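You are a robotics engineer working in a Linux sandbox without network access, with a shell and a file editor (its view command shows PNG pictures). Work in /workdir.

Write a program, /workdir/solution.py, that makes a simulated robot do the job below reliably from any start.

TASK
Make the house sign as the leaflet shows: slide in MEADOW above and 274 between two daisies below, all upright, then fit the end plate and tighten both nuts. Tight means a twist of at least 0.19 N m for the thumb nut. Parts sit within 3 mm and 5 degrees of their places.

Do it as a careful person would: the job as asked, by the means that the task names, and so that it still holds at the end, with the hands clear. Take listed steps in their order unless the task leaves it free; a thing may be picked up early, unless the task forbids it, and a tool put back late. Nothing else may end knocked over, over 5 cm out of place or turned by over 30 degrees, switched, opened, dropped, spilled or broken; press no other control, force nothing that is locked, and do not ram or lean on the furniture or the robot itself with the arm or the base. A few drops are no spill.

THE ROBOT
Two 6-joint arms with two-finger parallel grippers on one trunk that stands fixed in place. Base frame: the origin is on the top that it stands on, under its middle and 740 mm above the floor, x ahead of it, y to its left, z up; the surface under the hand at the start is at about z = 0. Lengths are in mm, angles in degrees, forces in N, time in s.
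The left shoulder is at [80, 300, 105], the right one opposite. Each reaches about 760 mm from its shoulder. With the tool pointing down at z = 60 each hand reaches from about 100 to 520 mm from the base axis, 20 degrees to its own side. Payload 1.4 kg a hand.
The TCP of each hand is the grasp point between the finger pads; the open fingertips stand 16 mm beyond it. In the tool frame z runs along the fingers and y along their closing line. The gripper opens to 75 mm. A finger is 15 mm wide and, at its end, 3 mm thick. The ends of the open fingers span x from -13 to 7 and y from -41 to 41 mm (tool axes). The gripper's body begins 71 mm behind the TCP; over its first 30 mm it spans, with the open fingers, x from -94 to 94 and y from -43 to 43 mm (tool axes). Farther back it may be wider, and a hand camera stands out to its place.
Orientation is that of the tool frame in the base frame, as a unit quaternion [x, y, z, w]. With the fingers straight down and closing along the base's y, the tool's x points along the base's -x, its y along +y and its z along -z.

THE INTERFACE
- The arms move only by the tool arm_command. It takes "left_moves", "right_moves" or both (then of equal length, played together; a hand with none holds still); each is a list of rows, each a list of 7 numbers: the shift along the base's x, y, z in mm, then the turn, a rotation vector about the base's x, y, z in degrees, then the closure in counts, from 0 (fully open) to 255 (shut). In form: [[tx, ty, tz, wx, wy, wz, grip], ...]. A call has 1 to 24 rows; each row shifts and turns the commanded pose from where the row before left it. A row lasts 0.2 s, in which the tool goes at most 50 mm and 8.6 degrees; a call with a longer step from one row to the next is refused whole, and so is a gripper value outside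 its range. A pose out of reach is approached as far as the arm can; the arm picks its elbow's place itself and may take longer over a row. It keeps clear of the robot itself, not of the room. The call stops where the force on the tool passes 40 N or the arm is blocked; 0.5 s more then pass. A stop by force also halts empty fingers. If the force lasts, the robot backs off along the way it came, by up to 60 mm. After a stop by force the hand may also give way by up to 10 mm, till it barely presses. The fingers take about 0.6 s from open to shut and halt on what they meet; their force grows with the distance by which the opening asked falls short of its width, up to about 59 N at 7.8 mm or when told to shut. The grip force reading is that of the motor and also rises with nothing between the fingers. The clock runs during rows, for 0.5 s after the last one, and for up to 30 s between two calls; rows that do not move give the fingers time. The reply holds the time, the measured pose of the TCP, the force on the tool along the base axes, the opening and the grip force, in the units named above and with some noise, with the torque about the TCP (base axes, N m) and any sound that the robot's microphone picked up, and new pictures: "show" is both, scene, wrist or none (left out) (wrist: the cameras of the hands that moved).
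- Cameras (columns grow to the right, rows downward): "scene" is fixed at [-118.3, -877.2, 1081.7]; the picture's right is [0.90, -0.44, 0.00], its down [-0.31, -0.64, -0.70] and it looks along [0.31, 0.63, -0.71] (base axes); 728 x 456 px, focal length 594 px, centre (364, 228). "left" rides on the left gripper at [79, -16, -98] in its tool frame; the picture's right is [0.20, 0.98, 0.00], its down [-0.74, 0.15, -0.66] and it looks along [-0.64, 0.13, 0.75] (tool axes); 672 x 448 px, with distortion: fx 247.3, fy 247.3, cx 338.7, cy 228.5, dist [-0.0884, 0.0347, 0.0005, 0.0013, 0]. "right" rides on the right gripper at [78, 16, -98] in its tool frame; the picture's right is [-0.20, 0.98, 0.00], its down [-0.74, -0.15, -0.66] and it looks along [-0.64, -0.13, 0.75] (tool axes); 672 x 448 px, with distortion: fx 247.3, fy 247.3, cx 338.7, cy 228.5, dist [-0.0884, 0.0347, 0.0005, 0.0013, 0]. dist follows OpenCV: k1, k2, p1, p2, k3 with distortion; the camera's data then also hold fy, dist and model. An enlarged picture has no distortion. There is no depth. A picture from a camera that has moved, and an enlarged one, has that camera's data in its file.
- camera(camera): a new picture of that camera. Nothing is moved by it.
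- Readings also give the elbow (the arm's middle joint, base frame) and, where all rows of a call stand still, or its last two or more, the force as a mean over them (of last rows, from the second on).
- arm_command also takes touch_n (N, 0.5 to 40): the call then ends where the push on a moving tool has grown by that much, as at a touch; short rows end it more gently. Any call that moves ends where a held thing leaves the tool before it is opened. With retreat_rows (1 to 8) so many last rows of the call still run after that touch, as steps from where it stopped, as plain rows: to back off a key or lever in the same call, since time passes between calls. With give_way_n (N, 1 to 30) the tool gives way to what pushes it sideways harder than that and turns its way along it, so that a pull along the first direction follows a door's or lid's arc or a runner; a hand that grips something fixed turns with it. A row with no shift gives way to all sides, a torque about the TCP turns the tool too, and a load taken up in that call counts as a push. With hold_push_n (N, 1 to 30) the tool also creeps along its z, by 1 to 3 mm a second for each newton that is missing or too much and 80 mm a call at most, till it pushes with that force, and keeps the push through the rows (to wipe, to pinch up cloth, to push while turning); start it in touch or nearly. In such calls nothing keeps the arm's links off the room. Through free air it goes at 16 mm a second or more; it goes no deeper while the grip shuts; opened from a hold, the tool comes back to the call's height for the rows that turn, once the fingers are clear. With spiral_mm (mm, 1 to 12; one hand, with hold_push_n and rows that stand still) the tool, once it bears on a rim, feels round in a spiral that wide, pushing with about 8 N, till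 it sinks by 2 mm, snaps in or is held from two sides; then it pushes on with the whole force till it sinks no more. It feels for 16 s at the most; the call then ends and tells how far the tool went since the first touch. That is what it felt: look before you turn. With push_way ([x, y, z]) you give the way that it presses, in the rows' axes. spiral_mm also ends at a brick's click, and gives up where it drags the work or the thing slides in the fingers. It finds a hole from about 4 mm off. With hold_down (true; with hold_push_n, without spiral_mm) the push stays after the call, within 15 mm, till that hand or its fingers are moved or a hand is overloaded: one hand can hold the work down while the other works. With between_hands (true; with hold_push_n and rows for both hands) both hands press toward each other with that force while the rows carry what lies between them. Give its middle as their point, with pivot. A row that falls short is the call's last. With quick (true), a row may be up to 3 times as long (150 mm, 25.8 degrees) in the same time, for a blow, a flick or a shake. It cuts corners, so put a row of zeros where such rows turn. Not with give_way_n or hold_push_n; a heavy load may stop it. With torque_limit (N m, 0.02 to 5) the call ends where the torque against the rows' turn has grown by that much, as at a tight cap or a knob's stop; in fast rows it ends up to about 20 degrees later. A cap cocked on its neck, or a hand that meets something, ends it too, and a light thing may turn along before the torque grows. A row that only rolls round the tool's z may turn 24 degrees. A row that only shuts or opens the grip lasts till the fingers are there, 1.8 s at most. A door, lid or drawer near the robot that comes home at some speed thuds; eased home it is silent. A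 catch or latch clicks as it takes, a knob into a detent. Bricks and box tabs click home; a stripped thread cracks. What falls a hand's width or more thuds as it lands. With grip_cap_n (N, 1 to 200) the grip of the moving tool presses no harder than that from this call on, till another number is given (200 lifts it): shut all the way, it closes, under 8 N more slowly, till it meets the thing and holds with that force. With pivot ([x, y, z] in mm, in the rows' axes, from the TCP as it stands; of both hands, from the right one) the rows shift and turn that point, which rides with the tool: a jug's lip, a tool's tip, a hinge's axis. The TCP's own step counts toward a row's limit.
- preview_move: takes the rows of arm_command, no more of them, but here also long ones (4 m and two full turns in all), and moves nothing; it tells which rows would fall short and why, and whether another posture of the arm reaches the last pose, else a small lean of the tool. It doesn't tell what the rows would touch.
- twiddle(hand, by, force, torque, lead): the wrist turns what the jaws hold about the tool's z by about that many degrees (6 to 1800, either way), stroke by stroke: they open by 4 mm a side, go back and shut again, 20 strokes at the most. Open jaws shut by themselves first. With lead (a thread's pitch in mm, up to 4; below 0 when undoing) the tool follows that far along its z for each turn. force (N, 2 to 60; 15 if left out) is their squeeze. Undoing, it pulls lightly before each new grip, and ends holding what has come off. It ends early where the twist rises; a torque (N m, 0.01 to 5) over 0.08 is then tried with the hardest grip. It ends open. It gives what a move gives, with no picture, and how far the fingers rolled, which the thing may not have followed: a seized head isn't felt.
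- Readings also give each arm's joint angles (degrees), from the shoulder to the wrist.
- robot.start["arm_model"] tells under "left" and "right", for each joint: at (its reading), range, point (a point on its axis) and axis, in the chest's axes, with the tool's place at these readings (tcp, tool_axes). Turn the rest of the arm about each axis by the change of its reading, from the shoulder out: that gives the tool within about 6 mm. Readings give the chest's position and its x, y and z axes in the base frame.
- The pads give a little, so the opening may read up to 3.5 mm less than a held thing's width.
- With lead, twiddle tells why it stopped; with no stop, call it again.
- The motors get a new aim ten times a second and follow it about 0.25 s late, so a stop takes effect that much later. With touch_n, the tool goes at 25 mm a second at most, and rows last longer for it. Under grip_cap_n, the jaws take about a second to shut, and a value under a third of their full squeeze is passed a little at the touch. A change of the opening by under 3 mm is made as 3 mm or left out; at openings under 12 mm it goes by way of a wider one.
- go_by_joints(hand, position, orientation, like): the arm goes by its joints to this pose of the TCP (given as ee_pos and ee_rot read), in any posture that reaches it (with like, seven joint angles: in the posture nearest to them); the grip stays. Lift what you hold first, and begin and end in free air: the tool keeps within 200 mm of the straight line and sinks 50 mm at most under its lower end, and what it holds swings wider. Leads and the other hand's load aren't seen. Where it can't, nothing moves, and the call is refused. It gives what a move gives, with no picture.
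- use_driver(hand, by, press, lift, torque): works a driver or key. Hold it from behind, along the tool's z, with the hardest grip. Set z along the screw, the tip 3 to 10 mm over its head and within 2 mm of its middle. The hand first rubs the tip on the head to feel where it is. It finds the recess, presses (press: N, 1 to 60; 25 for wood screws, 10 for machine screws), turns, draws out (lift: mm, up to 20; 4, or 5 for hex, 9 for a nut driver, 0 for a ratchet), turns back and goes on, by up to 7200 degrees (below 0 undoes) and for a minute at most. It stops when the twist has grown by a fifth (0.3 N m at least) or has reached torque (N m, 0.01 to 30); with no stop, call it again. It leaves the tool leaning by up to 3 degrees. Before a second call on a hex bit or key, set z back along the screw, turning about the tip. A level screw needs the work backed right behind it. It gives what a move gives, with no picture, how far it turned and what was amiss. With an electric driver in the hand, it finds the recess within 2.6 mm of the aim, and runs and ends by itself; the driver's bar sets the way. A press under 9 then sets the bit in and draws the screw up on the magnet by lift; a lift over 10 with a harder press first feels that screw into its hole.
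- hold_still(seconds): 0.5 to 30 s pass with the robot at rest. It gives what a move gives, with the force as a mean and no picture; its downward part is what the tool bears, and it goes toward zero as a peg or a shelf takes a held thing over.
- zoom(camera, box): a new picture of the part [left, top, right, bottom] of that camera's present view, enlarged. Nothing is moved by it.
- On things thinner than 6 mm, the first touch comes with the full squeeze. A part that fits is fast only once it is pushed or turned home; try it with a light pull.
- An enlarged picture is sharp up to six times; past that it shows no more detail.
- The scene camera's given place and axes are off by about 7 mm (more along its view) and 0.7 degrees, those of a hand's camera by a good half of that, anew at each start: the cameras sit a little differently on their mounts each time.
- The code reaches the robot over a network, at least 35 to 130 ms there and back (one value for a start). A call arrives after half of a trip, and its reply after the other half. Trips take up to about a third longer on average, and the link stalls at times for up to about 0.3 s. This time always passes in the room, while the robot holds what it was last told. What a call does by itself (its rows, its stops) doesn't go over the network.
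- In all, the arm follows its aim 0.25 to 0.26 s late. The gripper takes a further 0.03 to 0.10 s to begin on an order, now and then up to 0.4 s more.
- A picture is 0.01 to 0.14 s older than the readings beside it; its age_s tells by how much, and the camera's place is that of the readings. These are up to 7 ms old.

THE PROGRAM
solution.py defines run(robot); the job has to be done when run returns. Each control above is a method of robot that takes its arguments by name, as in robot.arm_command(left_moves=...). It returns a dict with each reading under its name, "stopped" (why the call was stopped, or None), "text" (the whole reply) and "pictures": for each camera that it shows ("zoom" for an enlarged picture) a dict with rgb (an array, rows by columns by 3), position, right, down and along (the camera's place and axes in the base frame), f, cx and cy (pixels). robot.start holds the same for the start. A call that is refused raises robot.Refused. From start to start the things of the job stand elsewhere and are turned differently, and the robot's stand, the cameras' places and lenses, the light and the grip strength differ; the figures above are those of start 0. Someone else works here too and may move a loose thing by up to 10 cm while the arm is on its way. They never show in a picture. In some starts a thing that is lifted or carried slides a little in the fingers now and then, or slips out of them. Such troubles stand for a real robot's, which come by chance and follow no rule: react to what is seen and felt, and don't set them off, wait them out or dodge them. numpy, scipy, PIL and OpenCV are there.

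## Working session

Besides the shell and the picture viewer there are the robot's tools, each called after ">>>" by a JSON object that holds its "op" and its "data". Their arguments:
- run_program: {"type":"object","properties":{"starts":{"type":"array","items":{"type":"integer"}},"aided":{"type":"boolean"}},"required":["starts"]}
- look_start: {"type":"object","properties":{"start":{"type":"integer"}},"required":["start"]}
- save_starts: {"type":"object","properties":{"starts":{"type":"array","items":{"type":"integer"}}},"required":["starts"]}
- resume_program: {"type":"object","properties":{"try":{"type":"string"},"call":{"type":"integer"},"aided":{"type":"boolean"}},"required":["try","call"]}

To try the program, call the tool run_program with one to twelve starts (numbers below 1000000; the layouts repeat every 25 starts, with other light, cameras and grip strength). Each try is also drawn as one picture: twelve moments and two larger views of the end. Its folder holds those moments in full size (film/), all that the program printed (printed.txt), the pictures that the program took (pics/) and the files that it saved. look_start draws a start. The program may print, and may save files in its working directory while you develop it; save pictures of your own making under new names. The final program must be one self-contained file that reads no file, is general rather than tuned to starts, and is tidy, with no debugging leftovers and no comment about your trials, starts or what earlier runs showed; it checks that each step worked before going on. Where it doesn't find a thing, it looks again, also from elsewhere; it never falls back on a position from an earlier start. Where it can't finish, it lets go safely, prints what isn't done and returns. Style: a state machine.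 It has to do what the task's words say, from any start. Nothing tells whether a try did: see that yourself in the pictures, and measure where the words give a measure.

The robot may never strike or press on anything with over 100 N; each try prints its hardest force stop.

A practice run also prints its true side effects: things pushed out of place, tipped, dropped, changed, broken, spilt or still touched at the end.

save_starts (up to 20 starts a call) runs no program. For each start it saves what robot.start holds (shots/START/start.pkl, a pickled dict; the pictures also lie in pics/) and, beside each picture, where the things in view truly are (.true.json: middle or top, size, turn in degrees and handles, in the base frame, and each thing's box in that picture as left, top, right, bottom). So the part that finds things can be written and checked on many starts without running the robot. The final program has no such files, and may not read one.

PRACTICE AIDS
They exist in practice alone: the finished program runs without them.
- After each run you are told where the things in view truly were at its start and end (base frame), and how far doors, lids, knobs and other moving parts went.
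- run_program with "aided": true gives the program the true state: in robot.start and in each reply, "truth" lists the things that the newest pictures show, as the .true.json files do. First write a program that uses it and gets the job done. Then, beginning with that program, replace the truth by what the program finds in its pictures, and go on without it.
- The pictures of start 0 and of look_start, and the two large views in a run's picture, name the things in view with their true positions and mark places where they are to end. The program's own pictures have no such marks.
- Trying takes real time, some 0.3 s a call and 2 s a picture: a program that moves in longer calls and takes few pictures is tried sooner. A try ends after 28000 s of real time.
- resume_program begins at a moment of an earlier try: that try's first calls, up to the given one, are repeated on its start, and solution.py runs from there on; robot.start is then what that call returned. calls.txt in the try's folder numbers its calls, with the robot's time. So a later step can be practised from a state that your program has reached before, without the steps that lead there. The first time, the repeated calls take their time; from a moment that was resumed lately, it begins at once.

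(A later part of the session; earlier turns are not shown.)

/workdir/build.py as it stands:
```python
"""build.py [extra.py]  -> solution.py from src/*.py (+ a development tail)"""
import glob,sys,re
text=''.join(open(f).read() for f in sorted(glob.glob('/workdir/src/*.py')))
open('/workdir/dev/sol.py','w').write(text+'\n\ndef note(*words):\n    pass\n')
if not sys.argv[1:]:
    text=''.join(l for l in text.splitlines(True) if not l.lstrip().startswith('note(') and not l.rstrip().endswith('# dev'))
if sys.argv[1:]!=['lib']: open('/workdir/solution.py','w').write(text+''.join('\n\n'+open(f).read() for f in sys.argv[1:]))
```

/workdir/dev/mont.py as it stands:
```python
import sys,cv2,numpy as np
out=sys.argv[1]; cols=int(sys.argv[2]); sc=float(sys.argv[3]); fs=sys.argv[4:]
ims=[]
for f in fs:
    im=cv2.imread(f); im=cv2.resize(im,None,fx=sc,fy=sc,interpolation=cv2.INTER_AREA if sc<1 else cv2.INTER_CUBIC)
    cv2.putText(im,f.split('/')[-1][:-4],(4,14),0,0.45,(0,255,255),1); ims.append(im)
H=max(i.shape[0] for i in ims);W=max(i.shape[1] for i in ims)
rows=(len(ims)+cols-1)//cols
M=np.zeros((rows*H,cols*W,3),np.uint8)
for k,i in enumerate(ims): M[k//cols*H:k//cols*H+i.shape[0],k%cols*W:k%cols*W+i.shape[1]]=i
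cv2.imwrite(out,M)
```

```bash
cd /workdir && cat src/i_job.py; cat dev/tail.py
```

```text
# ---------------------------------------------------------------- the job

INWARD_VIEWS = ((-12, 0), (-25, -90), (-50, 0), (-70, 90))
OUTWARD_VIEWS = ((25, 90), (55, 0), (70, -90))
SCENE_BOXES = ([0, 0, 400, 250], [328, 0, 728, 250], [0, 206, 400, 456], [328, 206, 728, 456])
PUSH_TO, FINGER_BACK = 87.0, 4.0
FREE, STIFF, TIGHT = range(3)
STIFF_TWIST, TIGHT_TWIST, FULL_TWIST = 0.25, 0.27, 0.35
PATIENCE = 12


class Job(Worker):
    """The state machine. Each state is a method that returns the next state; a Setback leads to `recover`."""

    def __init__(self, robot):
        super().__init__(robot)
        self.visits, self.trouble = collections.Counter(), None
        self.mark = self.target = self.pull = None
        self.empty_places, self.turned, self.feel = [], 0, FREE

    def run(self, state):
        while state:
            self.visits[state.__name__] += 1
            if self.visits[state.__name__] > PATIENCE and state != self.choose:
                state = self.give_up
            try:
                note("--", state.__name__, self.steps and self.step.label)
                state = state()
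            except (Setback, self.robot.Refused) as trouble:
                note("SETBACK", trouble)
                self.trouble, state = trouble, self.recover

    # -- finding

    def survey(self):
        """Calibrate the cameras and the arms, and find all the parts and the room around them."""
        world, parks = self.world, self.planner.parks

        def clear_air(arm, posture):
            return world.room.intrusion(apply(arm.tool(posture), hand_points(OPEN))) < 12
        for arm in world.arms:
            self.go(arm, parks.setdefault(arm, lookout(arm, arm.side * arm.q[0])))
        wide, close = [world.look()], [world.look(box=part) for part in SCENE_BOXES]
        for arm in world.arms:
            whole, parts = self.scan(arm, [lookout(arm, *view) for view in INWARD_VIEWS])
            world.find_mount(arm, whole, parts)
            wide, close = wide + whole, close + parts
        world.take_in_tiles(close)
        world.draw_map(wide + close, ("frame",))
        for arm in world.arms:
            postures = [lookout(arm, *view) for view in OUTWARD_VIEWS]
            azimuths = [azimuth for azimuth in range(-10, 51, 10) if clear_air(arm, lookout(arm, azimuth))]
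            parks[arm] = lookout(arm, max(azimuths)) if azimuths else parks[arm]
            whole, parts = self.scan(arm, list(itertools.takewhile(lambda q: clear_air(arm, q), postures)))
            world.take_in_tiles(parts)
            wide, close = wide + whole, close + parts
        world.draw_map(wide + close, ("frame", "plate", "nut"))
        note("marks", *[f"{m.label}:{len(m.sightings)}" for m in world.marks], [float(parks[a][0]) for a in world.arms])
        return self.choose

    def choose(self):
        """Decide how the present step goes on."""
        if not self.steps:
            return self.finish
        if not self.world.all(self.world.frame_label):
            return self.search
        if self.stage == HELD:
            return self.carry
        if self.stage == LAID:
            return {"plate": self.check_plate, "nut": self.check_nut}.get(self.step.label, self.check_tile)
        plans = [(*self.planner.choose_grip(self.step, mark), mark) for mark in self.world.all(self.step.label)]
        if not plans:
            return self.search
        self.grip, effort, self.mark = min(plans, key=lambda plan: plan[1])
        note("grip", self.grip.arm.name, self.grip.width, self.grip.lean, effort, self.mark.pose[:3, 3])
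        may_drag = not isinstance(self.mark, Perch) and (self.visits["drag"] < 3 or not np.isfinite(effort))
        self.grip, self.pull = may_drag and self.planner.choose_drag(self.mark) or (self.grip, None)
        if self.pull is None and not np.isfinite(effort):
            self.world.retire(self.mark)
            raise Setback(f"{self.step} is out of reach")
        return self.approach

    def search(self):
        """Look for the frame or the step's thing: first where it was last, then all over the table."""
        world = self.world
        label = self.step.label if world.all(world.frame_label) else world.frame_label
        near = world.last_seen.get(label, np.mean([mark.pose for mark in world.marks] or [shift(300)], 0))
        for arm, tool, place in self.planner.vantages(near[:2, 3]):
            self.travel(arm, tool)
            if any(self.take_in(fit) for fit in world.look_around(arm, label, place)):
                return self.choose
        self.trouble = f"the {label} is not found" if label == world.frame_label else f"{self.step} is not found"
        return self.give_up

    def take_in(self, fit):
        """Note where a thing has been found; False if it is a part of the sign, or has twice been a mistake."""
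        if fit.label == self.world.frame_label:
            self.world.record(fit, 20)
            return True
        local = inv(self.world.frame.pose) @ fit.pose
        if self.step.on_track(local):
            self.stage, self.rest = LAID, local
            return True
        fixed = inside(self.world.frame, fit.pose, 0) and local[0, 3] < -CHANNEL_END
        if (fixed or any(step.label == fit.label and step.on_track(local) for step in self.done)
                or sum(apart(fit.pose, T) < 12 for T in self.empty_places) > 1):
            return False
        self.world.record_close(fit)
        return True

    # -- fetching

    def approach(self):
        """Hover over the thing and see that it is still there."""
        mark, spread = self.mark, ASKEW if isinstance(self.mark, Perch) else NEAR
        self.travel(self.arm, hover(mark.pose) @ self.grip.hold)
        view = self.close_up(mark.pose, 25)
        fits = [fit_known(view, mark.label, mark.pose, spread)]
        if not fits[0] or fits[0].share < 0.9:
            fits += find(view, mark.label, mark.pose[:2, 3], SHAPES[mark.label].half.max() + 20, spread, mark.pose[2, 3])
        note("measure", view, fits)
        fit = min((fit for fit in fits if fit and fit.label == mark.label),
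                  key=lambda fit: apart(fit.pose, mark.pose) - 20 * fit.share, default=None)
        if not fit or not mark.matches(fit.pose, 20):
            self.world.retire(mark)
            if fit and self.take_in(fit):
                return self.choose
            self.empty_places.append(mark.pose)
            raise Blocked(f"{self.step} is not seen where it was")
        self.target = fit.pose if spread is ASKEW else levelled(fit.pose)
        self.target = self.target @ turn(2, yaw_of(mark.pose) - yaw_of(mark.facing(fit.pose)))
        note("at", untwist(inv(mark.pose) @ self.target))
        mark.add(fit)
        self.world.calibrate(1)
        return self.grasp if self.pull is None else self.drag

    def drag(self):
        """Press the shut fingertips on the thing and draw it toward the arm."""
        arm, tool = self.arm, self.target @ self.grip.hold
        pressed = shift(z=-min(6 + 3 * self.visits["drag"], 15)) @ tool
        arm.set_gap(0)
        arm.settle(shift(z=14) @ tool, within=2.5)
        path = arm.solve(shift(*np.linspace(0, self.pull, int(length(self.pull) / 10) + 2).T) @ pressed)
        self.world.retire(self.mark)
        self.world.marks.append(Mark(self.mark.label, shift(*self.pull) @ self.target))
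        arm.follow(arm.straight(pressed, pace=5), free=False)
        note("pressed", self.pull, *arm.miss(tool), arm.reply[arm.name + "_wrist_force"], 180 - tilt_of(tool))
        arm.follow(path[~np.isnan(path[:, 0])], free=False)
        note("dragged", *arm.miss(shift(*self.pull) @ tool), arm.reply[arm.name + "_wrist_force"])
        self.rise(arm)
        return self.choose

    def grasp(self):
        grip, arm = self.grip, self.arm
        tool = self.target @ grip.hold
        arm.want_gap(grip.gap)
        arm.settle(shift(z=16) @ tool, within=1.6)
        if self.lower(tool, pace=6) > 4:
            raise Blocked("the fingers met something on the way down")
        self.pinch()
        self.world.retire(self.mark)
        self.stage = HELD
        self.rise(arm)
        return self.carry

    def carry(self):
        """Take the held thing over the frame, or over a place for a new grip."""
        in_frame, self.target = self.planner.choose_place(self.step, self.grip)
        note("to", in_frame, self.target[:3, 3], yaw_of(self.target))
        self.travel(self.arm, hover(self.world.frame.pose @ self.target if in_frame else self.target) @ self.grip.hold)
        if not self.grip.holds():
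            raise Setback(f"{self.step} has slipped")
        if not in_frame:
            return self.put_down
        return {"plate": self.lay_plate, "nut": self.set_nut}.get(self.step.label, self.lay_tile)

    def put_down(self):
        """Put the thing on the table, to take it up with a better grip."""
        grip, measured = self.grip, self.measure_hold()
        if self.lower(shift(z=max(-1, -grip.tips())) @ self.target @ grip.hold, pace=6) > 5.5 and measured:
            self.world.room.bare &= ~footprint(self.target, 40)
            raise Setback("the place on the table is taken")
        self.world.marks.append(Mark(grip.label, self.arm.tool() @ inv(grip.hold)))
        self.release(LOOSE)
        return self.choose

    def take_again(self):
        """The thing lies badly in the frame and has to be taken up once more."""
        self.world.marks.append(Perch(self.step.label, self.seen @ self.rest))
        self.stage = LOOSE
        return self.choose

    # -- tiles

    def lay_tile(self):
        """Lay the tile between the low rails in front of its channel."""
        self.line_up()
        tool = self.seen @ self.target @ self.grip.hold
        self.arm.settle(shift(z=7) @ tool)
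        if self.lower(shift(z=-1.5) @ tool, pace=3) > 7.5:
            raise Setback("something lies in front of the channel")
        self.rest = self.target
        self.release(LAID)
        return self.check_tile

    def check_tile(self):
        """See whether the tile is far enough in its channel, or else lies so that it can be slid in."""
        step, half = self.step, WIDTHS[self.step.label] / 2
        ends = shift((PUSH_TO + FINGER_BACK, self.rest[0, 3] + half + 11), step.laid[1, 3], FLOOR)
        self.inspect(IN_CHANNEL if self.rest[0, 3] - half < CHANNEL_END - 8 else ASKEW, *ends)
        x, y = self.rest[:2, 3]
        if x + half < CHANNEL_END + (0.6 if step.last else -6):
            return self.advance
        askew = tilt_of(self.rest) > 2.8 or abs(y - step.laid[1, 3]) > 3.5 or abs(yaw_of(self.rest)) > 6
        if x - half > CHANNEL_END - 2 and (askew or self.visits["check_tile"] % 3 == 0):
            return self.take_again
        return self.slide_tile

    def slide_tile(self):
        """Push the tile, and those before it, along the channel with the shut fingertips."""
        arm, y, half = self.arm, self.step.laid[1, 3], WIDTHS[self.step.label] / 2

        def behind(rear, lift=0):
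            return self.seen @ shift(rear + FINGER_BACK, y, FLOOR + 1 + lift) @ self.grip.hold
        rear = self.rest[0, 3] + half
        arm.want_gap(0)
        arm.follow(arm.straight(behind(rear + 7, 30)))
        arm.settle(behind(rear + 7, 10), within=1.5)
        if self.lower(behind(rear + 7), pace=5) > 4:
            raise Blocked("the fingers do not get behind the tile")
        end = PUSH_TO - min(3 * (self.visits["slide_tile"] - 1), 6)
        for stop in np.linspace(rear, end, int((rear - end) / 16) + 2)[1:]:
            arm.follow(arm.straight(behind(stop), pace=6), free=False)
            reached = stop + arm.miss(behind(stop))[0] @ self.seen[:3, 0]
            note("push", stop, self.seen[:3, :3].T @ arm.miss(behind(stop))[0], arm.reply[arm.name + "_wrist_force"])
            self.rest = shift(min(rear, reached + 4) - half, y, FLOOR)
            if reached - stop > 12:
                break
        arm.follow(arm.straight(behind(reached + 8, 1), pace=6), free=False)
        self.rise(arm)
        return self.check_tile

    # -- the end plate

    def lay_plate(self):
        """Lower the end plate over both studs."""
        self.line_up()
        place = self.seen @ self.target
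        self.thread_on(shift(z=STUD_TOP - RAIL_TOP) @ place)
        if self.lower(self.seen @ shift(0.8, 0, -2) @ self.target @ self.grip.hold, pace=3) > 9:
            raise Setback("the end plate does not go down on the studs")
        self.rest = self.target
        self.release(LAID, by=14)
        return self.check_plate

    def check_plate(self):
        """See whether the plate lies flat on the rails."""
        self.inspect(ON_STUDS)
        offset = self.rest[:3, 3] - self.step.laid[:3, 3]
        if tilt_of(self.rest) > 2.5 or length(offset[:2]) > 2.8 or offset[2] > 3:
            return self.take_again
        self.world.close_frame()
        return self.advance

    # -- nuts

    def set_nut(self):
        """Slide the nut onto the tip of its stud."""
        view = self.line_up().without([apply(self.arm.tool() @ inv(self.grip.hold), SHAPES["nut"].hull(1.2))])
        foot = self.seen @ shift(z=-STUD_TOP) @ self.target
        stud = fit_stud(view, inv(view.camera) @ foot)
        note("stud", view, [stud], stud and (inv(self.seen) @ stud.pose)[:3, 3])
        if not stud and self.visits["set_nut"] < 3:
            raise Blocked("the stud is not seen")
        self.thread_on((stud.pose if stud else foot) @ shift(z=STUD_TOP))
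        self.rest, self.turned, self.feel = shift(z=-6) @ self.target, 0, FREE
        self.release(LAID, by=12)
        return self.check_nut

    def check_nut(self):
        """See that the nut sits on its stud, and once it feels tight, that it is down on the plate."""
        self.inspect(ON_STUD)
        offset = self.rest[:3, 3] - self.step.final[:3, 3]
        if length(offset[:2]) > 7:
            return self.take_again
        if self.feel == TIGHT and (offset[2] < 3.5 or self.turned > 1800):
            return self.advance
        return self.turn_nut if self.feel == FREE else self.tighten_nut

    def around_nut(self):
        """Bring the open fingers around the nut; the arc of tool poses for turning it, and the index of this one."""
        arm = self.arm
        arc = self.planner.arc(arm, self.seen @ shift(*self.rest[:2, 3]))
        note("arc", len(arc) * ARC_STEP, arm.name)
        if len(arc) < 6:
            raise Blocked("there is no room to turn the nut")
        at = min(np.abs(wrap(yaw_of(arc) - yaw_of(arm.tool()))).argmin(), max(len(arc) - 9, 0))
        self.aim = arm, arc[at]
        arm.want_gap(NUT_GAP)
        arm.settle(shift(z=20) @ arc[at], within=1.5)
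        if self.lower(arc[at], pace=6) > 4:
            raise Blocked("the fingers do not get around the nut")
        return arc, at

    def leave_nut(self, feel):
        self.feel, self.rest = feel, self.step.final
        self.arm.set_gap(NUT_GAP)
        self.rise(self.arm)
        return self.check_nut

    def turn_nut(self):
        """Run the nut down stroke by stroke, until the twist stops the hand."""
        arm, (arc, at), turned = self.arm, self.around_nut(), self.turned
        pressed, back = arm.solve(shift(z=-min(2 + turned // 2500, 5)) @ arc), arm.solve(arc)
        with contextlib.suppress(Resisted):
            while self.turned < turned + 2800:
                self.aim = arm, arc[0]
                arm.set_gap(NUT_GAP)
                arm.follow(back[:at + 1:2][::-1], free=False, quick=True)
                self.pinch()
                self.aim, at = (arm, arc[-1]), len(arc) - 1
                arm.follow(pressed[::-2][::-1][1:], free=False, quick=True, torque_limit=STIFF_TWIST)
                self.turned += at * ARC_STEP
                note("stroke", self.turned, arm.miss(arc[at])[0], arm.reply[arm.name + "_moment"], arm.reply[arm.name + "_wrist_force"], arm.gap)
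        self.turned += np.abs(back - arm.q).max(1).argmin() * ARC_STEP
        if turned + 200 < self.turned < 2800:
            self.visits.clear()
        return self.leave_nut(STIFF)

    def tighten_nut(self):
        """Turn on in small steps and read the twist; the fingers bite hardest once on every facet of the rim."""
        arm, (arc, at), hardest = self.arm, self.around_nut(), 0
        self.pinch()
        for angle in np.arange(3, min(46, (len(arc) - 1 - at) * ARC_STEP + 1), 3):
            arm.follow(arm.solve(arc[at] @ turn(2, [angle])), free=False)
            hardest = max(hardest, arm.reply[arm.name + "_moment"][2])
            note("twist", angle, arm.reply[arm.name + "_moment"], wrap(yaw_of(arm.tool()) - yaw_of(arc[at])) + angle, arm.gap)
            if hardest >= FULL_TWIST:
                break
        return self.leave_nut(TIGHT if hardest >= TIGHT_TWIST else FREE)

    # -- going on, and ending

    def advance(self):
        """The step is done."""
        self.done.append(self.steps.pop(0))
        self.stage, self.empty_places, self.turned, self.feel = LOOSE, [], 0, FREE
        self.visits.clear()
        return self.choose

    def recover(self):
        """See whether the hand still has its thing, shun a pose that did not work, and back off upward."""
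        if self.stage == HELD:
            self.arm.set_gap(0)
            if not self.grip.holds():
                self.lose(self.arm.tool())
                self.aim = None
        if isinstance(self.trouble, Blocked) and self.aim:
            self.planner.shunned.append(self.aim)
        self.aim = None
        for arm in self.world.arms:
            if not len(self.load(arm)) and 5 < arm.gap < OPEN - 2:
                arm.set_gap(min(arm.gap + 10, OPEN))
            self.rise(arm)
        return self.choose if self.world.room else self.survey

    def give_up(self):
        """Put down what is held, and tell what is not done."""
        attempt = contextlib.suppress(Setback, self.robot.Refused)
        if self.stage == HELD:
            self.grip.fits_frame = False
            with attempt:
                self.rise(self.arm)
                self.carry()
            with attempt:
                tool = self.arm.tool()
                self.lower(shift(z=-apply(tool, self.load(self.arm))[:, 2].min()) @ tool, pace=6)
            with attempt:
                self.release(LOOSE)
        print(f"Stopped, since {self.trouble or 'a step keeps failing'}. Not in place:", ", ".join(map(str, self.steps)))
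        return self.finish

    def finish(self):
        """Take both hands clear."""
        for arm, park in self.planner.parks.items():
            with contextlib.suppress(Setback, self.robot.Refused):
                if arm.gap > 5:
                    arm.set_gap(min(arm.gap + 10, OPEN))
                self.rise(arm)
                self.go(arm, park)
        if not self.steps:
            print("The sign is assembled and both nuts are tight.")


def run(robot):
    job = Job(robot)
    job.run(job.survey)
import sys,os,time; sys.path.insert(0,'/workdir/dev')
from harness import Tap
_log=[None,None,0]
_vinit=View.__init__
def _vi(s,picture,eye): _vinit(s,picture,eye); s.rgb=np.asarray(picture['rgb'])
View.__init__=_vi
def note(*words):
    out=[]
    for i,w in enumerate(words):
        if isinstance(w,View):
            im=cv2.resize(w.rgb[:,:,::-1],None,fx=1.5,fy=1.5,interpolation=cv2.INTER_CUBIC)
            for f in words[i+1]:
                if f and f.detail:
                    for p,g in zip(w.pixels(apply(f.in_camera,f.detail[0][:,:3])),f.detail[2]): cv2.circle(im,tuple(int(x) for x in ((p+.5)*1.5-.5)*8),7,(0,255,0) if g else (0,0,255),-1,cv2.LINE_AA,3)
            _log[2]+=1; name=f'v{_log[2]:03d}_{words[0]}.jpg'; os.makedirs('dbg',exist_ok=True); cv2.imwrite('dbg/'+name,im); out.append(name[:4])
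        elif isinstance(w,list) and all(isinstance(f,Fit) or f is None for f in w): out+=[f'{f.share:.2f}/{f.count}' if f else 'None' for f in w]
        elif isinstance(w,(float,np.floating)): out.append(f'{w:.2f}')
        else: out.append(str(w))
    if words[0]=='--': out.append(f'#{_log[1].count} {time.time()-_t0:.0f}s')
    print(*out,file=_log[0],flush=True)
_t0=time.time()
import pickle,json
class _P(pickle.Pickler):
    def persistent_id(s,o): return 'robot' if o is _log[1] else ('cls',o.__name__) if isinstance(o,type) and globals().get(o.__name__) is o and o.__module__==Job.__module__ else None
class _U(pickle.Unpickler):
    def persistent_load(s,p): return _log[1] if p=='robot' else globals()[p[1]]
_advance=Job.advance
def _save(self):
    for a in self.world.arms: a.reply={k:v for k,v in a.reply.items() if k!='pictures'}
    with open(f'state_{_log[1].count}.pkl','wb') as f: _P(f).dump(self)
def advance(self):
    r=_advance(self)
    if len(self.steps)<=3 or DEV.get('all'): _save(self)
    return r
Job.advance=advance
_survey=Job.survey
def survey(self):
    r=_survey(self); _save(self); return r
Job.survey=survey
DEV=json.load(open('/workdir/dev/cfg.json'))
def run(robot):
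    np.set_printoptions(precision=1,suppress=True,linewidth=160); cv2.setNumThreads(1)
    _log[0]=open('log.txt','w'); _log[1]=robot=robot if type(robot).__name__=='Replay' else Tap(robot)
    if DEV.get('state'):
        job=_U(open('/workdir/runs/'+DEV['state'],'rb')).load(); robot.count=int(DEV['state'].split('_')[-1][:-4])
        experiment(job) if "experiment" in globals() else job.run(job.choose)
    else:
        job=Job(robot); job.run(job.survey)
```

```bash
cd /workdir && python build.py dev/tail.py && tail -5 solution.py && free -m && df -h /workdir | tail -1
```

```text
    if DEV.get('state'):
        job=_U(open('/workdir/runs/'+DEV['state'],'rb')).load(); robot.count=int(DEV['state'].split('_')[-1][:-4])
        experiment(job) if "experiment" in globals() else job.run(job.choose)
    else:
        job=Job(robot); job.run(job.survey)
               total        used        free      shared  buff/cache   available
Mem:            3984         286        3762          13         118        3697
Swap:              0           0           0
/dev/vda        252G  4.8G   77G   6% /
```

>>> {"op": "run_program", "data": {"starts": [12,5,0]}}

```text
start 12: the program ran to its end; ended at 1450 s after 1191 calls; force stops 4, the hardest at 60 N; side effects: sign five was pushed out of place; picture: runs/024_start12/film.png
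truly, at the start (base frame, mm): slate sign frame middle [401.0, 136.0, 19.0], turned 84.0 degrees; letter m tile middle [213.0, 79.0, 4.0], turned 95.0 degrees; letter e tile middle [632.0, 69.0, 4.0], turned -33.0 degrees; letter a tile middle [633.0, -87.0, 4.0], turned 91.0 degrees; letter d tile middle [352.0, -97.0, 4.0], turned 130.0 degrees; letter o tile middle [742.0, 140.0, 4.0], turned -119.0 degrees; letter w tile middle [128.0, -47.0, 4.0], turned 152.0 degrees; daisy tile middle [757.0, 14.0, 4.0], turned -79.0 degrees; number two tile middle [79.0, 110.0, 4.0], turned 56.0 degrees; number seven tile middle [722.0, -302.0, 4.0], turned 116.0 degrees; number four tile middle [138.0, -210.0, 4.0], turned 65.0 degrees; daisy tile middle [218.0, -20.0, 4.0], turned 147.0 degrees; end plate middle [390.0, -192.0, 10.0], turned -89.0 degrees; thumb nut middle [543.0, -172.0, 7.0], turned -128.0 degrees; thumb nut middle [263.0, -190.0, 7.0], turned 142.0 degrees; leaflet middle [433.0, -348.0, 133.0], turned 179.0 degrees
truly, at the end (base frame, mm): slate sign frame middle [401.0, 136.0, 19.0], turned 84.0 degrees; letter m tile middle [359.0, 51.0, 18.0], turned 84.0 degrees; letter e tile middle [363.0, 86.0, 18.0], turned 84.0 degrees; letter a tile middle [366.0, 121.0, 18.0], turned 84.0 degrees; letter d tile middle [370.0, 155.0, 18.0], turned 84.0 degrees; letter o tile middle [374.0, 190.0, 18.0], turned 84.0 degrees; letter w tile middle [377.0, 224.0, 18.0], turned 84.0 degrees; daisy tile middle [746.0, 93.0, 4.0], turned -58.0 degrees; number two tile middle [441.0, 205.0, 18.0], turned 84.0 degrees; number seven tile middle [829.0, -311.0, 4.0], turned 84.0 degrees; number four tile middle [138.0, -210.0, 4.0], turned 65.0 degrees; daisy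 tile middle [437.0, 163.0, 18.0], turned 84.0 degrees; end plate middle [393.0, -179.0, 10.0], turned -85.0 degrees; thumb nut middle [557.0, -162.0, 7.0], turned -115.0 degrees; thumb nut middle [263.0, -190.0, 7.0], turned 142.0 degrees
Stopped, since the left arm stopped: a move fell short. Not in place: the 7 tile, the 4 tile, the daisy tile, the end plate, a thumb nut, a thumb nut

start 5: the program ran to its end; ended at 1156 s after 710 calls; force stops 0; side effects: none; picture: runs/024_start5/film.png
truly, at the start (base frame, mm): slate sign frame middle [343.0, 158.0, 19.0], turned -90.0 degrees; letter m tile middle [121.0, 140.0, 4.0], turned -7.0 degrees; letter e tile middle [180.0, 276.0, 4.0], turned -156.0 degrees; letter a tile middle [340.0, 388.0, 4.0], turned 118.0 degrees; letter d tile middle [270.0, -158.0, 4.0], turned -63.0 degrees; letter o tile middle [463.0, 505.0, 4.0], turned -114.0 degrees; letter w tile middle [136.0, 50.0, 4.0], turned 137.0 degrees; daisy tile middle [502.0, 607.0, 4.0], turned -83.0 degrees; number two tile middle [404.0, -72.0, 4.0], turned 96.0 degrees; number seven tile middle [185.0, 393.0, 4.0], turned 131.0 degrees; number four tile middle [420.0, -178.0, 4.0], turned 153.0 degrees; daisy tile middle [176.0, -127.0, 4.0], turned -135.0 degrees; end plate middle [490.0, 202.0, 10.0], turned 0.0 degrees; thumb nut middle [462.0, 404.0, 7.0], turned 130.0 degrees; thumb nut middle [465.0, 0.0, 7.0], turned 76.0 degrees; sun picture tile middle [368.0, -367.0, 5.0], turned 2.0 degrees
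truly, at the end (base frame, mm): slate sign frame middle [344.0, 158.0, 19.0], turned -90.0 degrees; letter m tile middle [377.0, 246.0, 18.0], turned -90.0 degrees; letter e tile middle [377.0, 211.0, 18.0], turned -90.0 degrees; letter a tile middle [377.0, 177.0, 18.0], turned -90.0 degrees; letter d tile middle [378.0, 142.0, 18.0], turned -90.0 degrees; letter o tile middle [377.0, 107.0, 18.0], turned -90.0 degrees; letter w tile middle [377.0, 72.0, 18.0], turned -90.0 degrees; daisy tile middle [311.0, 75.0, 18.0], turned -90.0 degrees; number two tile middle [311.0, 201.0, 18.0], turned -90.0 degrees; number seven tile middle [311.0, 159.0, 18.0], turned -90.0 degrees; number four tile middle [311.0, 117.0, 18.0], turned -90.0 degrees; daisy tile middle [311.0, 243.0, 18.0], turned -90.0 degrees; end plate middle [343.0, 26.0, 28.0], turned 90.0 degrees; thumb nut middle [411.0, 27.0, 32.0], turned -75.0 degrees; thumb nut middle [277.0, 27.0, 32.0], turned -125.0 degrees; pennant picture tile middle [274.0, -555.0, 5.0], turned -94.0 degrees
The sign is assembled and both nuts are tight.

start 0: the program ran to its end; ended at 1282 s after 886 calls; force stops 0; side effects: none; picture: runs/024_start0/film.png
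truly, at the start (base frame, mm): slate sign frame middle [258.0, 13.0, 19.0], turned -180.0 degrees; letter m tile middle [425.0, -220.0, 4.0], turned -133.0 degrees; letter e tile middle [183.0, 236.0, 4.0], turned -132.0 degrees; letter a tile middle [275.0, 332.0, 4.0], turned -2.0 degrees; letter d tile middle [271.0, -296.0, 4.0], turned -57.0 degrees; letter o tile middle [311.0, 402.0, 4.0], turned -103.0 degrees; letter w tile middle [227.0, -409.0, 4.0], turned 10.0 degrees; daisy tile middle [293.0, 198.0, 4.0], turned -149.0 degrees; number two tile middle [425.0, -320.0, 4.0], turned 136.0 degrees; number seven tile middle [557.0, 396.0, 4.0], turned 90.0 degrees; number four tile middle [556.0, -284.0, 4.0], turned 155.0 degrees; daisy tile middle [264.0, -195.0, 4.0], turned -87.0 degrees; end plate middle [463.0, 84.0, 10.0], turned 1.0 degrees; thumb nut middle [399.0, 227.0, 7.0], turned 91.0 degrees; thumb nut middle [348.0, -146.0, 7.0], turned -90.0 degrees; number five tile middle [369.0, 330.0, 4.0], turned -94.0 degrees
truly, at the end (base frame, mm): slate sign frame middle [258.0, 13.0, 19.0], turned -180.0 degrees; letter m tile middle [346.0, -20.0, 18.0], turned -180.0 degrees; letter e tile middle [311.0, -20.0, 18.0], turned -179.0 degrees; letter a tile middle [276.0, -20.0, 18.0], turned -179.0 degrees; letter d tile middle [241.0, -20.0, 18.0], turned -179.0 degrees; letter o tile middle [207.0, -21.0, 18.0], turned -179.0 degrees; letter w tile middle [172.0, -20.0, 18.0], turned -179.0 degrees; daisy tile middle [342.0, 47.0, 18.0], turned -180.0 degrees; number two tile middle [300.0, 47.0, 18.0], turned -180.0 degrees; number seven tile middle [259.0, 47.0, 18.0], turned -180.0 degrees; number four tile middle [217.0, 46.0, 18.0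], turned -180.0 degrees; daisy tile middle [175.0, 46.0, 18.0], turned -180.0 degrees; end plate middle [126.0, 12.0, 28.0], turned 0.0 degrees; thumb nut middle [126.0, 79.0, 32.0], turned 39.0 degrees; sail picture tile middle [274.0, -567.0, 5.0], turned -85.0 degrees; number five tile middle [369.0, 330.0, 4.0], turned -94.0 degrees
The sign is assembled and both nuts are tight.
```

```bash
cd /workdir && ls runs | tail -5 && grep -n -E "^-- |SETBACK|^grip|pressed|dragged|marks" runs/024_start12/log.txt | head -230
```

```text
023_start0
023_start5
024_start0
024_start12
024_start5
1:-- survey M #0 0s
2:marks frame:16 M:7 daisy:6 D:8 W:4 4:4 2:4 E:4 A:2 O:3 daisy:3 5:2 7:2 plate:15 nut:12 nut:9 [10.0, 10.0]
3:-- choose M #45 137s
4:grip left 35.00 0 0.06 [212.9  79.1   0. ]
5:-- approach M #45 137s
8:-- grasp M #47 144s
11:-- carry M #52 149s
13:-- lay_tile M #53 152s
17:-- check_tile M #60 160s
20:-- slide_tile M #63 163s
26:-- check_tile M #72 170s
29:-- advance M #75 173s
30:-- choose E #75 173s
31:grip left 55.00 41 7.35 [629.8  71.1   0. ]
32:-- approach E #75 174s
35:-- grasp E #77 177s
38:-- carry E #85 184s
40:-- put_down E #86 188s
43:-- choose E #92 194s
44:grip left 35.00 0 0.03 [251.   73.7   0. ]
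45:-- approach E #92 195s
47:SETBACK the E tile is not seen where it was
48:-- recover E #94 198s
49:-- choose E #94 198s
50:-- search E #94 198s
52:-- choose E #96 201s
53:grip left 35.00 -15 0.32 [240.7  72.    0. ]
54:-- approach E #96 201s
57:-- grasp E #98 204s
60:-- carry E #102 208s
62:-- lay_tile E #103 212s
64:SETBACK the E tile does not sit well in the hand
65:-- recover E #104 214s
66:-- choose E #106 216s
67:-- carry E #106 216s
69:-- put_down E #107 223s
72:-- choose E #113 231s
73:grip left 35.00 0 0.08 [250.6  75.6   0. ]
74:-- approach E #113 231s
77:-- grasp E #115 234s
80:-- carry E #119 238s
82:-- lay_tile E #120 243s
86:-- check_tile E #130 257s
89:-- slide_tile E #133 259s
95:-- check_tile E #142 269s
98:-- advance E #145 272s
99:-- choose A #145 272s
100:grip left 55.00 -30 inf [631.9 -85.1   0. ]
101:-- approach A #145 273s
104:-- drag A #148 278s
105:pressed [-56.2 -21.1  -0. ] [ 1.3  0.1 -2.2] 0.12 [-3.2, -2.2, 3.5] 30.00
106:dragged [ 6.2  3.3 -3.1] 1.31 [2.9, 0.7, 1.0]
107:-- choose A #154 284s
108:grip right 35.00 30 4.36 [ 577. -108.    0.]
109:-- approach A #154 285s
111:SETBACK the A tile is not seen where it was
112:-- recover A #156 289s
113:-- choose A #156 289s
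114:-- search A #156 289s
176:-- choose A #197 343s
177:grip right 35.00 41 7.45 [ 656.3 -177.     0. ]
178:-- approach A #197 344s
181:-- grasp A #199 347s
183:SETBACK the fingers met something on the way down
184:-- recover A #204 350s
185:-- choose A #206 351s
186:grip right 35.00 41 11.54 [ 657.  -177.2    0. ]
187:-- approach A #206 353s
190:-- drag A #208 357s
191:pressed [-66.8  44.   -0. ] [ 6.1  0.9 -0.3] 1.98 [-0.9, 0.0, 2.6] 30.00
192:dragged [11.8 -1.6 -1.9] 3.10 [1.5, -1.2, 2.1]
193:-- choose A #214 363s
194:grip right 35.00 30 4.68 [ 593.1 -131.8    0. ]
195:-- approach A #214 364s
197:SETBACK the A tile is not seen where it was
198:-- recover A #216 367s
199:-- choose A #217 368s
200:-- search A #217 368s
222:-- choose A #232 385s
223:grip right 35.00 41 15.38 [ 603.3 -134.1    0. ]
224:-- approach A #232 386s
227:-- drag A #234 390s
228:pressed [-70.6  37.6  -0. ] [7.6 1.2 0.9] 2.33 [0.8, 0.7, 5.5] 30.00
229:dragged [15.5  1.4  0.4] 3.81 [3.1, 0.3, 3.0]
230:-- choose A #240 397s
231:grip right 35.00 30 4.35 [533.8 -97.4   0. ]
232:-- approach A #240 398s
234:SETBACK the A tile is not seen where it was
235:-- recover A #242 401s
236:-- choose A #242 401s
237:-- search A #242 401s
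239:-- choose A #244 403s
240:grip right 35.00 30 12.35 [550.9 -99.3   0. ]
241:-- approach A #244 404s
244:-- grasp A #246 406s
247:-- carry A #251 411s
249:-- put_down A #252 415s
252:-- choose A #258 421s
253:grip left 35.00 0 0.12 [250.2  74.8   0. ]
254:-- approach A #258 421s
257:-- grasp A #261 425s
260:-- carry A #266 430s
262:-- lay_tile A #267 433s
264:SETBACK the A tile does not sit well in the hand
265:-- recover A #268 434s
266:-- choose A #269 435s
267:-- carry A #269 435s
269:-- put_down A #270 439s
272:-- choose A #276 445s
273:grip left 35.00 0 0.00 [249.1  75.    0. ]
274:-- approach A #276 445s
277:-- grasp A #278 446s
280:-- carry A #282 451s
282:-- lay_tile A #283 453s
284:SETBACK the A tile does not sit well in the hand
285:-- recover A #284 454s
286:-- choose A #286 456s
287:-- carry A #286 456s
289:-- put_down A #287 461s
292:-- choose A #293 467s
293:grip left 35.00 0 0.00 [249.4  75.2   0. ]
294:-- approach A #293 467s
297:-- grasp A #295 469s
300:-- carry A #299 473s
302:-- lay_tile A #300 475s
304:SETBACK the A tile does not sit well in the hand
305:-- recover A #301 476s
306:-- choose A #303 479s
307:-- carry A #303 479s
309:-- put_down A #304 482s
312:-- choose A #310 489s
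313:grip left 35.00 0 0.04 [248.8  75.8   0. ]
314:-- approach A #310 489s
317:-- grasp A #312 490s
320:-- carry A #316 494s
322:-- lay_tile A #317 496s
326:-- check_tile A #325 505s
329:-- slide_tile A #328 508s
335:-- check_tile A #337 517s
338:-- advance A #340 519s
339:-- choose D #340 519s
340:grip right 35.00 0 3.14 [352.1 -95.8   0. ]
341:-- approach D #340 520s
344:-- grasp D #343 523s
347:-- carry D #347 527s
349:-- put_down D #348 531s
352:-- choose D #354 536s
353:grip left 35.00 0 0.04 [250.6  76.3   0. ]
354:-- approach D #354 536s
357:-- grasp D #357 540s
360:-- carry D #361 544s
362:-- lay_tile D #362 547s
366:-- check_tile D #368 554s
369:-- slide_tile D #371 556s
375:-- check_tile D #380 565s
378:-- advance D #383 567s
379:-- choose O #383 567s
380:grip left 55.00 -30 inf [740.6 141.5   0. ]
381:-- approach O #383 568s
384:-- drag O #385 571s
385:pressed [-116.9   27.2   -0. ] [ 3.4 -1.4  1.6] 1.83 [-1.9, 0.0, 0.2] 50.00
386:dragged [ 7.9 -2.   2.4] 2.81 [2.2, -1.4, -0.8]
387:-- choose O #390 576s
388:grip left 35.00 30 4.57 [622.9 173.5   0. ]
389:-- approach O #390 577s
391:SETBACK the O tile is not seen where it was
392:-- recover O #392 580s
393:-- choose O #392 580s
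394:-- search O #392 580s
397:-- choose O #394 582s
398:grip left 35.00 41 11.64 [645.6 163.4   6.1]
399:-- approach O #394 584s
402:-- grasp O #396 586s
405:-- carry O #403 592s
407:-- put_down O #404 595s
410:-- choose O #410 601s
411:grip left 35.00 -15 0.64 [525.5  73.6   0. ]
412:-- approach O #410 601s
415:-- grasp O #413 606s
418:-- carry O #421 613s
420:-- lay_tile O #422 617s
422:SETBACK the O tile does not sit well in the hand
423:-- recover O #423 618s
424:-- choose O #425 620s
425:-- carry O #425 620s
427:-- put_down O #426 626s
430:-- choose O #432 633s
431:grip left 35.00 0 0.08 [249.4  75.    0. ]
432:-- approach O #432 633s
435:-- grasp O #434 635s
438:-- carry O #438 639s
440:-- lay_tile O #439 643s
444:-- check_tile O #449 655s
447:-- slide_tile O #452 657s
453:-- check_tile O #461 668s
456:-- advance O #464 670s
457:-- choose W #464 670s
458:grip right 55.00 0 3.13 [129.1 -46.1   0. ]
459:-- approach W #464 671s
462:-- grasp W #467 676s
465:-- carry W #472 681s
467:-- put_down W #473 686s
470:-- choose W #479 692s
471:grip left 35.00 0 0.02 [174.5  76.    0. ]
472:-- approach W #479 693s
475:-- grasp W #482 697s
478:-- carry W #486 702s
480:-- lay_tile W #487 705s
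484:-- check_tile W #497 715s
487:-- slide_tile W #500 717s
493:-- check_tile W #509 729s
496:-- advance W #512 731s
497:-- choose daisy #512 731s
498:grip left 42.00 0 1.96 [218.3 -19.7   0. ]
499:-- approach daisy #512 731s
502:-- grasp daisy #514 734s
505:-- carry daisy #518 737s
507:-- lay_tile daisy #519 740s
511:-- check_tile daisy #526 748s
514:-- slide_tile daisy #529 750s
521:-- check_tile daisy #539 761s
524:-- advance daisy #542 763s
525:-- choose 2 #542 763s
526:grip left 42.00 0 0.73 [ 78.3 109.6   0. ]
527:-- approach 2 #542 763s
530:-- grasp 2 #544 766s
533:-- carry 2 #549 771s
535:-- lay_tile 2 #550 775s
539:-- check_tile 2 #559 785s
542:-- slide_tile 2 #562 787s
```

View /workdir/runs/024_start12/film.png

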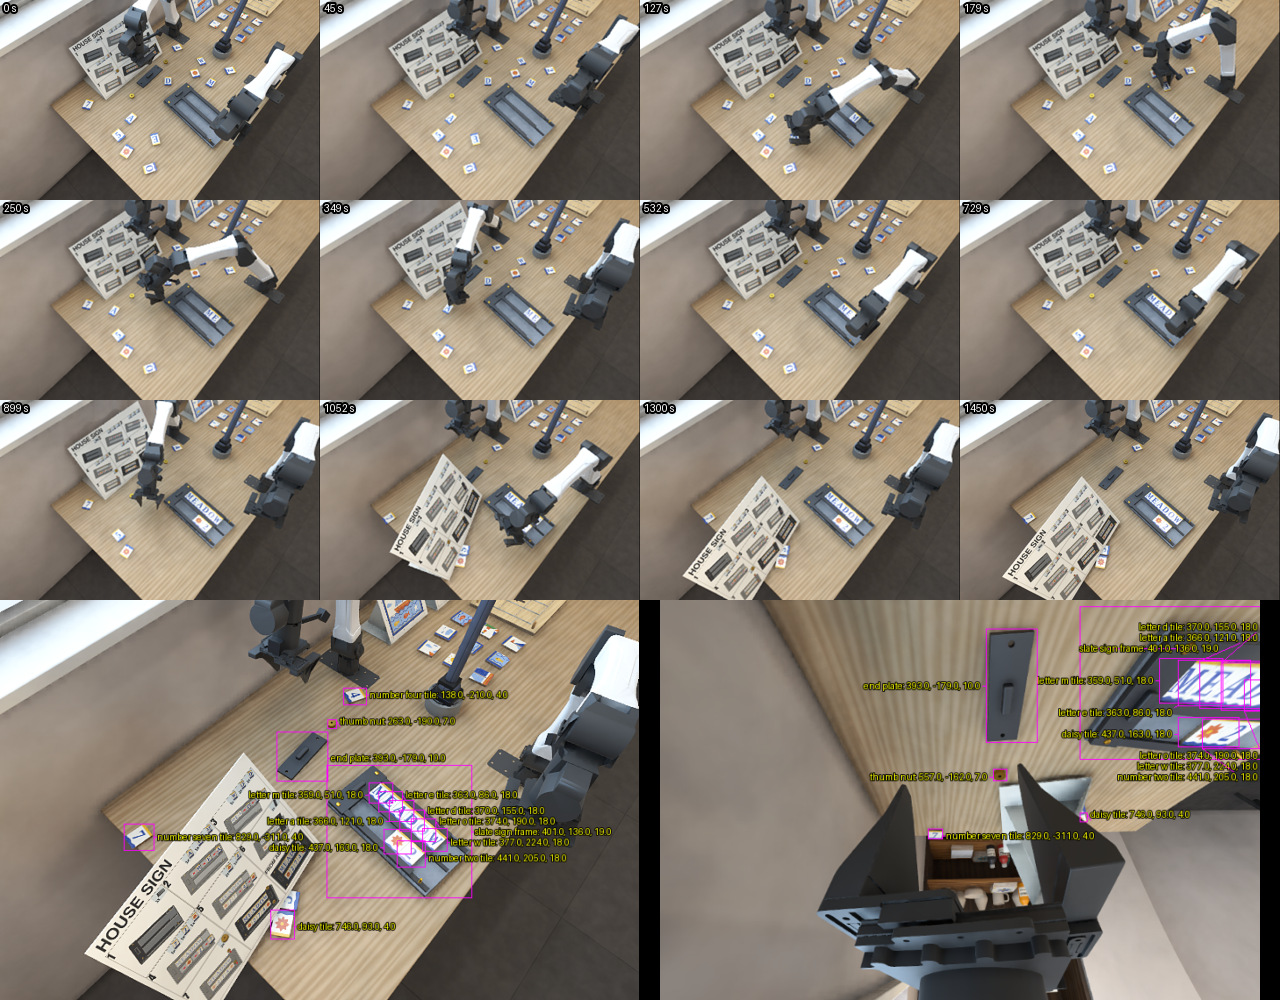

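```bash
cd /workdir && sed -n '550,680p' runs/024_start12/log.txt | cut -c1-200
```

```text
frame v176 0.92/218 [-0.1  0.   0.2 -0.1 -0.2  0. ]
inspect v177 1.00/84 [ 72.2 -33.   14.2  -0.    0.    0.4] left 0
-- advance 2 #575 801s
-- choose 7 #575 801s
grip left 55.00 -30 inf [ 723.7 -298.7    0. ]
-- approach 7 #575 802s
measure v178 None
SETBACK the 7 tile is not seen where it was
-- recover 7 #578 806s
-- choose 7 #578 806s
-- search 7 #578 806s
around v179
around v180
around v181
around v182
around v183
around v184
around v185
around v186
around v187
around v188
around v189
around v190
around v191
around v192
around v193
around v194
around v195
around v196
around v197
around v198
around v199
around v200
around v201
around v202
around v203
around v204
around v205
around v206
around v207
around v208
around v209
around v210
around v211
around v212
around v213
around v214
around v215
around v216
around v217
around v218
around v219
around v220
around v221
around v222
around v223
around v224
around v225
around v226
around v227
around v228
around v229
around v230
around v231
around v232
around v233
around v234
around v235
around v236
around v237
around v238
around v239
around v240
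around v241
around v242
around v243
around v244
around v245
around v246
around v247
around v248
around v249
around v250 0.88/112 E [365.6  87.6  10.4]
around v251
around v252
around v253
around v254
around v255
around v256
around v257
around v258
around v259 0.97/138 0.80/103 2 [439.7 207.9  12. ] W [376.3 227.5  13.2]
around v260 0.98/139 0.89/111 0.80/103 0.79/101 0.79/81 2 [440.2 208.1  13. ] daisy [433.7 163.6   8.4] W [376.6 227.5  13.5] O [375.4 192.2  16.5] D [371.7 157.6  16.3]
around v261
around v262 0.95/119 daisy [435.2 165.5  11.2]
around v263 0.91/129 0.80/102 2 [439.9 207.9  12.4] W [377.3 227.4  14.3]
around v264 0.91/129 0.98/122 0.97/102 0.80/102 2 [441.  208.1  14.7] daisy [435.2 165.4  11.4] D [367.9 156.8  13.9] W [377.4 227.4  14.4]
around v265
around v266
around v267
around v268
around v269
around v270
around v271
around v272
around v273
around v274
around v275
around v276
around v277
around v278
SETBACK the right arm stopped: stopped in row 5 (right hand): the force on the tool passed its limit at 58 N (the readings are from after the stop); the commanded pose is now the measured one
-- recover 7 #643 885s
-- choose 7 #644 885s
-- search 7 #644 885s
SETBACK the right arm stopped: stopped in row 10 (right hand): the force on the tool passed its limit at 60 N (the readings are from after the stop); the commanded pose is now the measured one
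-- recover 7 #646 888s
-- choose 7 #646 888s
-- search 7 #646 888s
around v279
around v280
around v281
around v282
around v283
around v284
around v285
around v286
around v287
around v288
around v289
around v290
```

```bash
cd /workdir && sed -n '30,125p' runs/024_start12/log.txt | cut -c1-200; for s in 5 0; do echo == $s; grep -c . runs/024_start$s/log.txt; grep -n -E "SETBACK" runs/024_start$s/log.txt; done
```

```text
-- choose E #75 173s
grip left 55.00 41 7.35 [629.8  71.1   0. ]
-- approach E #75 174s
measure v008 0.98/126
at [ 2.7  2.4 -1.3  0.   0.  -0.3]
-- grasp E #77 177s
lowered [-0.5 -1.1  2.9] 0.34 [0.0, -0.1, 0.8]
gap 54.10 55.00
-- carry E #85 184s
to False [250.  75.   0.] 0.00
-- put_down E #86 188s
hold v009 0.87/69 [4.7 0.1 3.7 0.2 3.2 0. ]
lowered [ 1.  -1.2  3.3] 0.40 [-1.2, -0.5, 3.3]
-- choose E #92 194s
grip left 35.00 0 0.03 [251.   73.7   0. ]
-- approach E #92 195s
measure v010 None
SETBACK the E tile is not seen where it was
-- recover E #94 198s
-- choose E #94 198s
-- search E #94 198s
around v011 1.00/128 0.98/125 E [240.7  72.    1.3] W [130.3 -45.6   1.6]
-- choose E #96 201s
grip left 35.00 -15 0.32 [240.7  72.    0. ]
-- approach E #96 201s
measure v012 0.88/112 0.88/112
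at [-0.7 -1.7 -0.1  0.   0.  -0.9]
-- grasp E #98 204s
lowered [-1.  -0.7  0.5] 0.21 [-0.2, 0.2, 2.1]
gap 33.80 35.00
-- carry E #102 208s
to True [131.   33.2  14.4] 0.00
-- lay_tile E #103 212s
hold v013 0.87/73 [ -0.5   5.3   4.1 -17.9  -0.1   0.1]
SETBACK the E tile does not sit well in the hand
-- recover E #104 214s
-- choose E #106 216s
-- carry E #106 216s
to False [250.  75.   0.] -30.00
-- put_down E #107 223s
hold v014 0.99/78 [ 0.1 -2.8 -6.7 18.3 -0.  -0.2]
lowered [0.5 0.6 0.5] 0.24 [0.2, 0.3, 0.3]
-- choose E #113 231s
grip left 35.00 0 0.08 [250.6  75.6   0. ]
-- approach E #113 231s
measure v015 0.88/112
at [ 0.1  0.2 -0.1  0.   0.   0.2]
-- grasp E #115 234s
lowered [0.6 0.9 0.7] 0.10 [-0.1, -0.4, 0.9]
gap 33.80 35.00
-- carry E #119 238s
to True [131.   33.2  14.4] 0.00
-- lay_tile E #120 243s
hold v016 0.85/66 [-0.5 -1.9 -0.8  0.3 -0.5 -0.2]
frame v017 0.99/417 [ 1.9  0.3  0.3 -0.1 -0.   0.2]
lowered [ 0.6 -0.3  0.8] 0.09 [-0.6, -0.9, 0.7]
-- check_tile E #130 257s
frame v018 0.98/398 [ 0.1  0.5  0.1 -0.  -0.1 -0. ]
inspect v019 0.88/112 [131.5  32.7  13.7   0.8  -0.3   0.2] left 0
-- slide_tile E #133 259s
lowered [ 0.5 -0.1  0.3] 0.12 [1.8, -0.4, 0.7]
push 133.47 [ 1.8 -0.9  0.3] [2.8, 0.5, 0.4]
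push 117.98 [1.8 2.1 0.1] [-1.6, 0.3, 0.6]
push 102.49 [ 1.1 -0.9  2.1] [-1.3, 0.2, -0.5]
push 87.00 [1.6 0.2 1.8] [-3.4, 0.7, 0.2]
-- check_tile E #142 269s
frame v020 0.99/364 [-0.8  0.5 -0.4  0.  -0.1 -0. ]
inspect v021 1.00/78 [73.6 32.3 14.   0.   0.1  0.5] left 0
-- advance E #145 272s
-- choose A #145 272s
grip left 55.00 -30 inf [631.9 -85.1   0. ]
-- approach A #145 273s
measure v022 0.88/112 0.88/112
at [-1.8 -1.2 -4.6  0.   0.   0.2]
-- drag A #148 278s
pressed [-56.2 -21.1  -0. ] [ 1.3  0.1 -2.2] 0.12 [-3.2, -2.2, 3.5] 30.00
dragged [ 6.2  3.3 -3.1] 1.31 [2.9, 0.7, 1.0]
-- choose A #154 284s
grip right 35.00 30 4.36 [ 577. -108.    0.]
-- approach A #154 285s
measure v023 None
SETBACK the A tile is not seen where it was
-- recover A #156 289s
-- choose A #156 289s
-- search A #156 289s
around v024
around v025
around v026
around v027
around v028
around v029
around v030
around v031
around v032
around v033
around v034
== 5
512
36:SETBACK the left arm stopped: a move fell short
== 0
789
34:SETBACK the E tile is not seen where it was
```

```bash
cd /workdir && d=runs/024_start12/dbg; python dev/mont.py tmp/m.png 3 0.5 $d/v009* $d/v010* $d/v012* $d/v013* $d/v014* $d/v016* $d/v022* $d/v023* $d/v178*
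```

```text
(no output)
```

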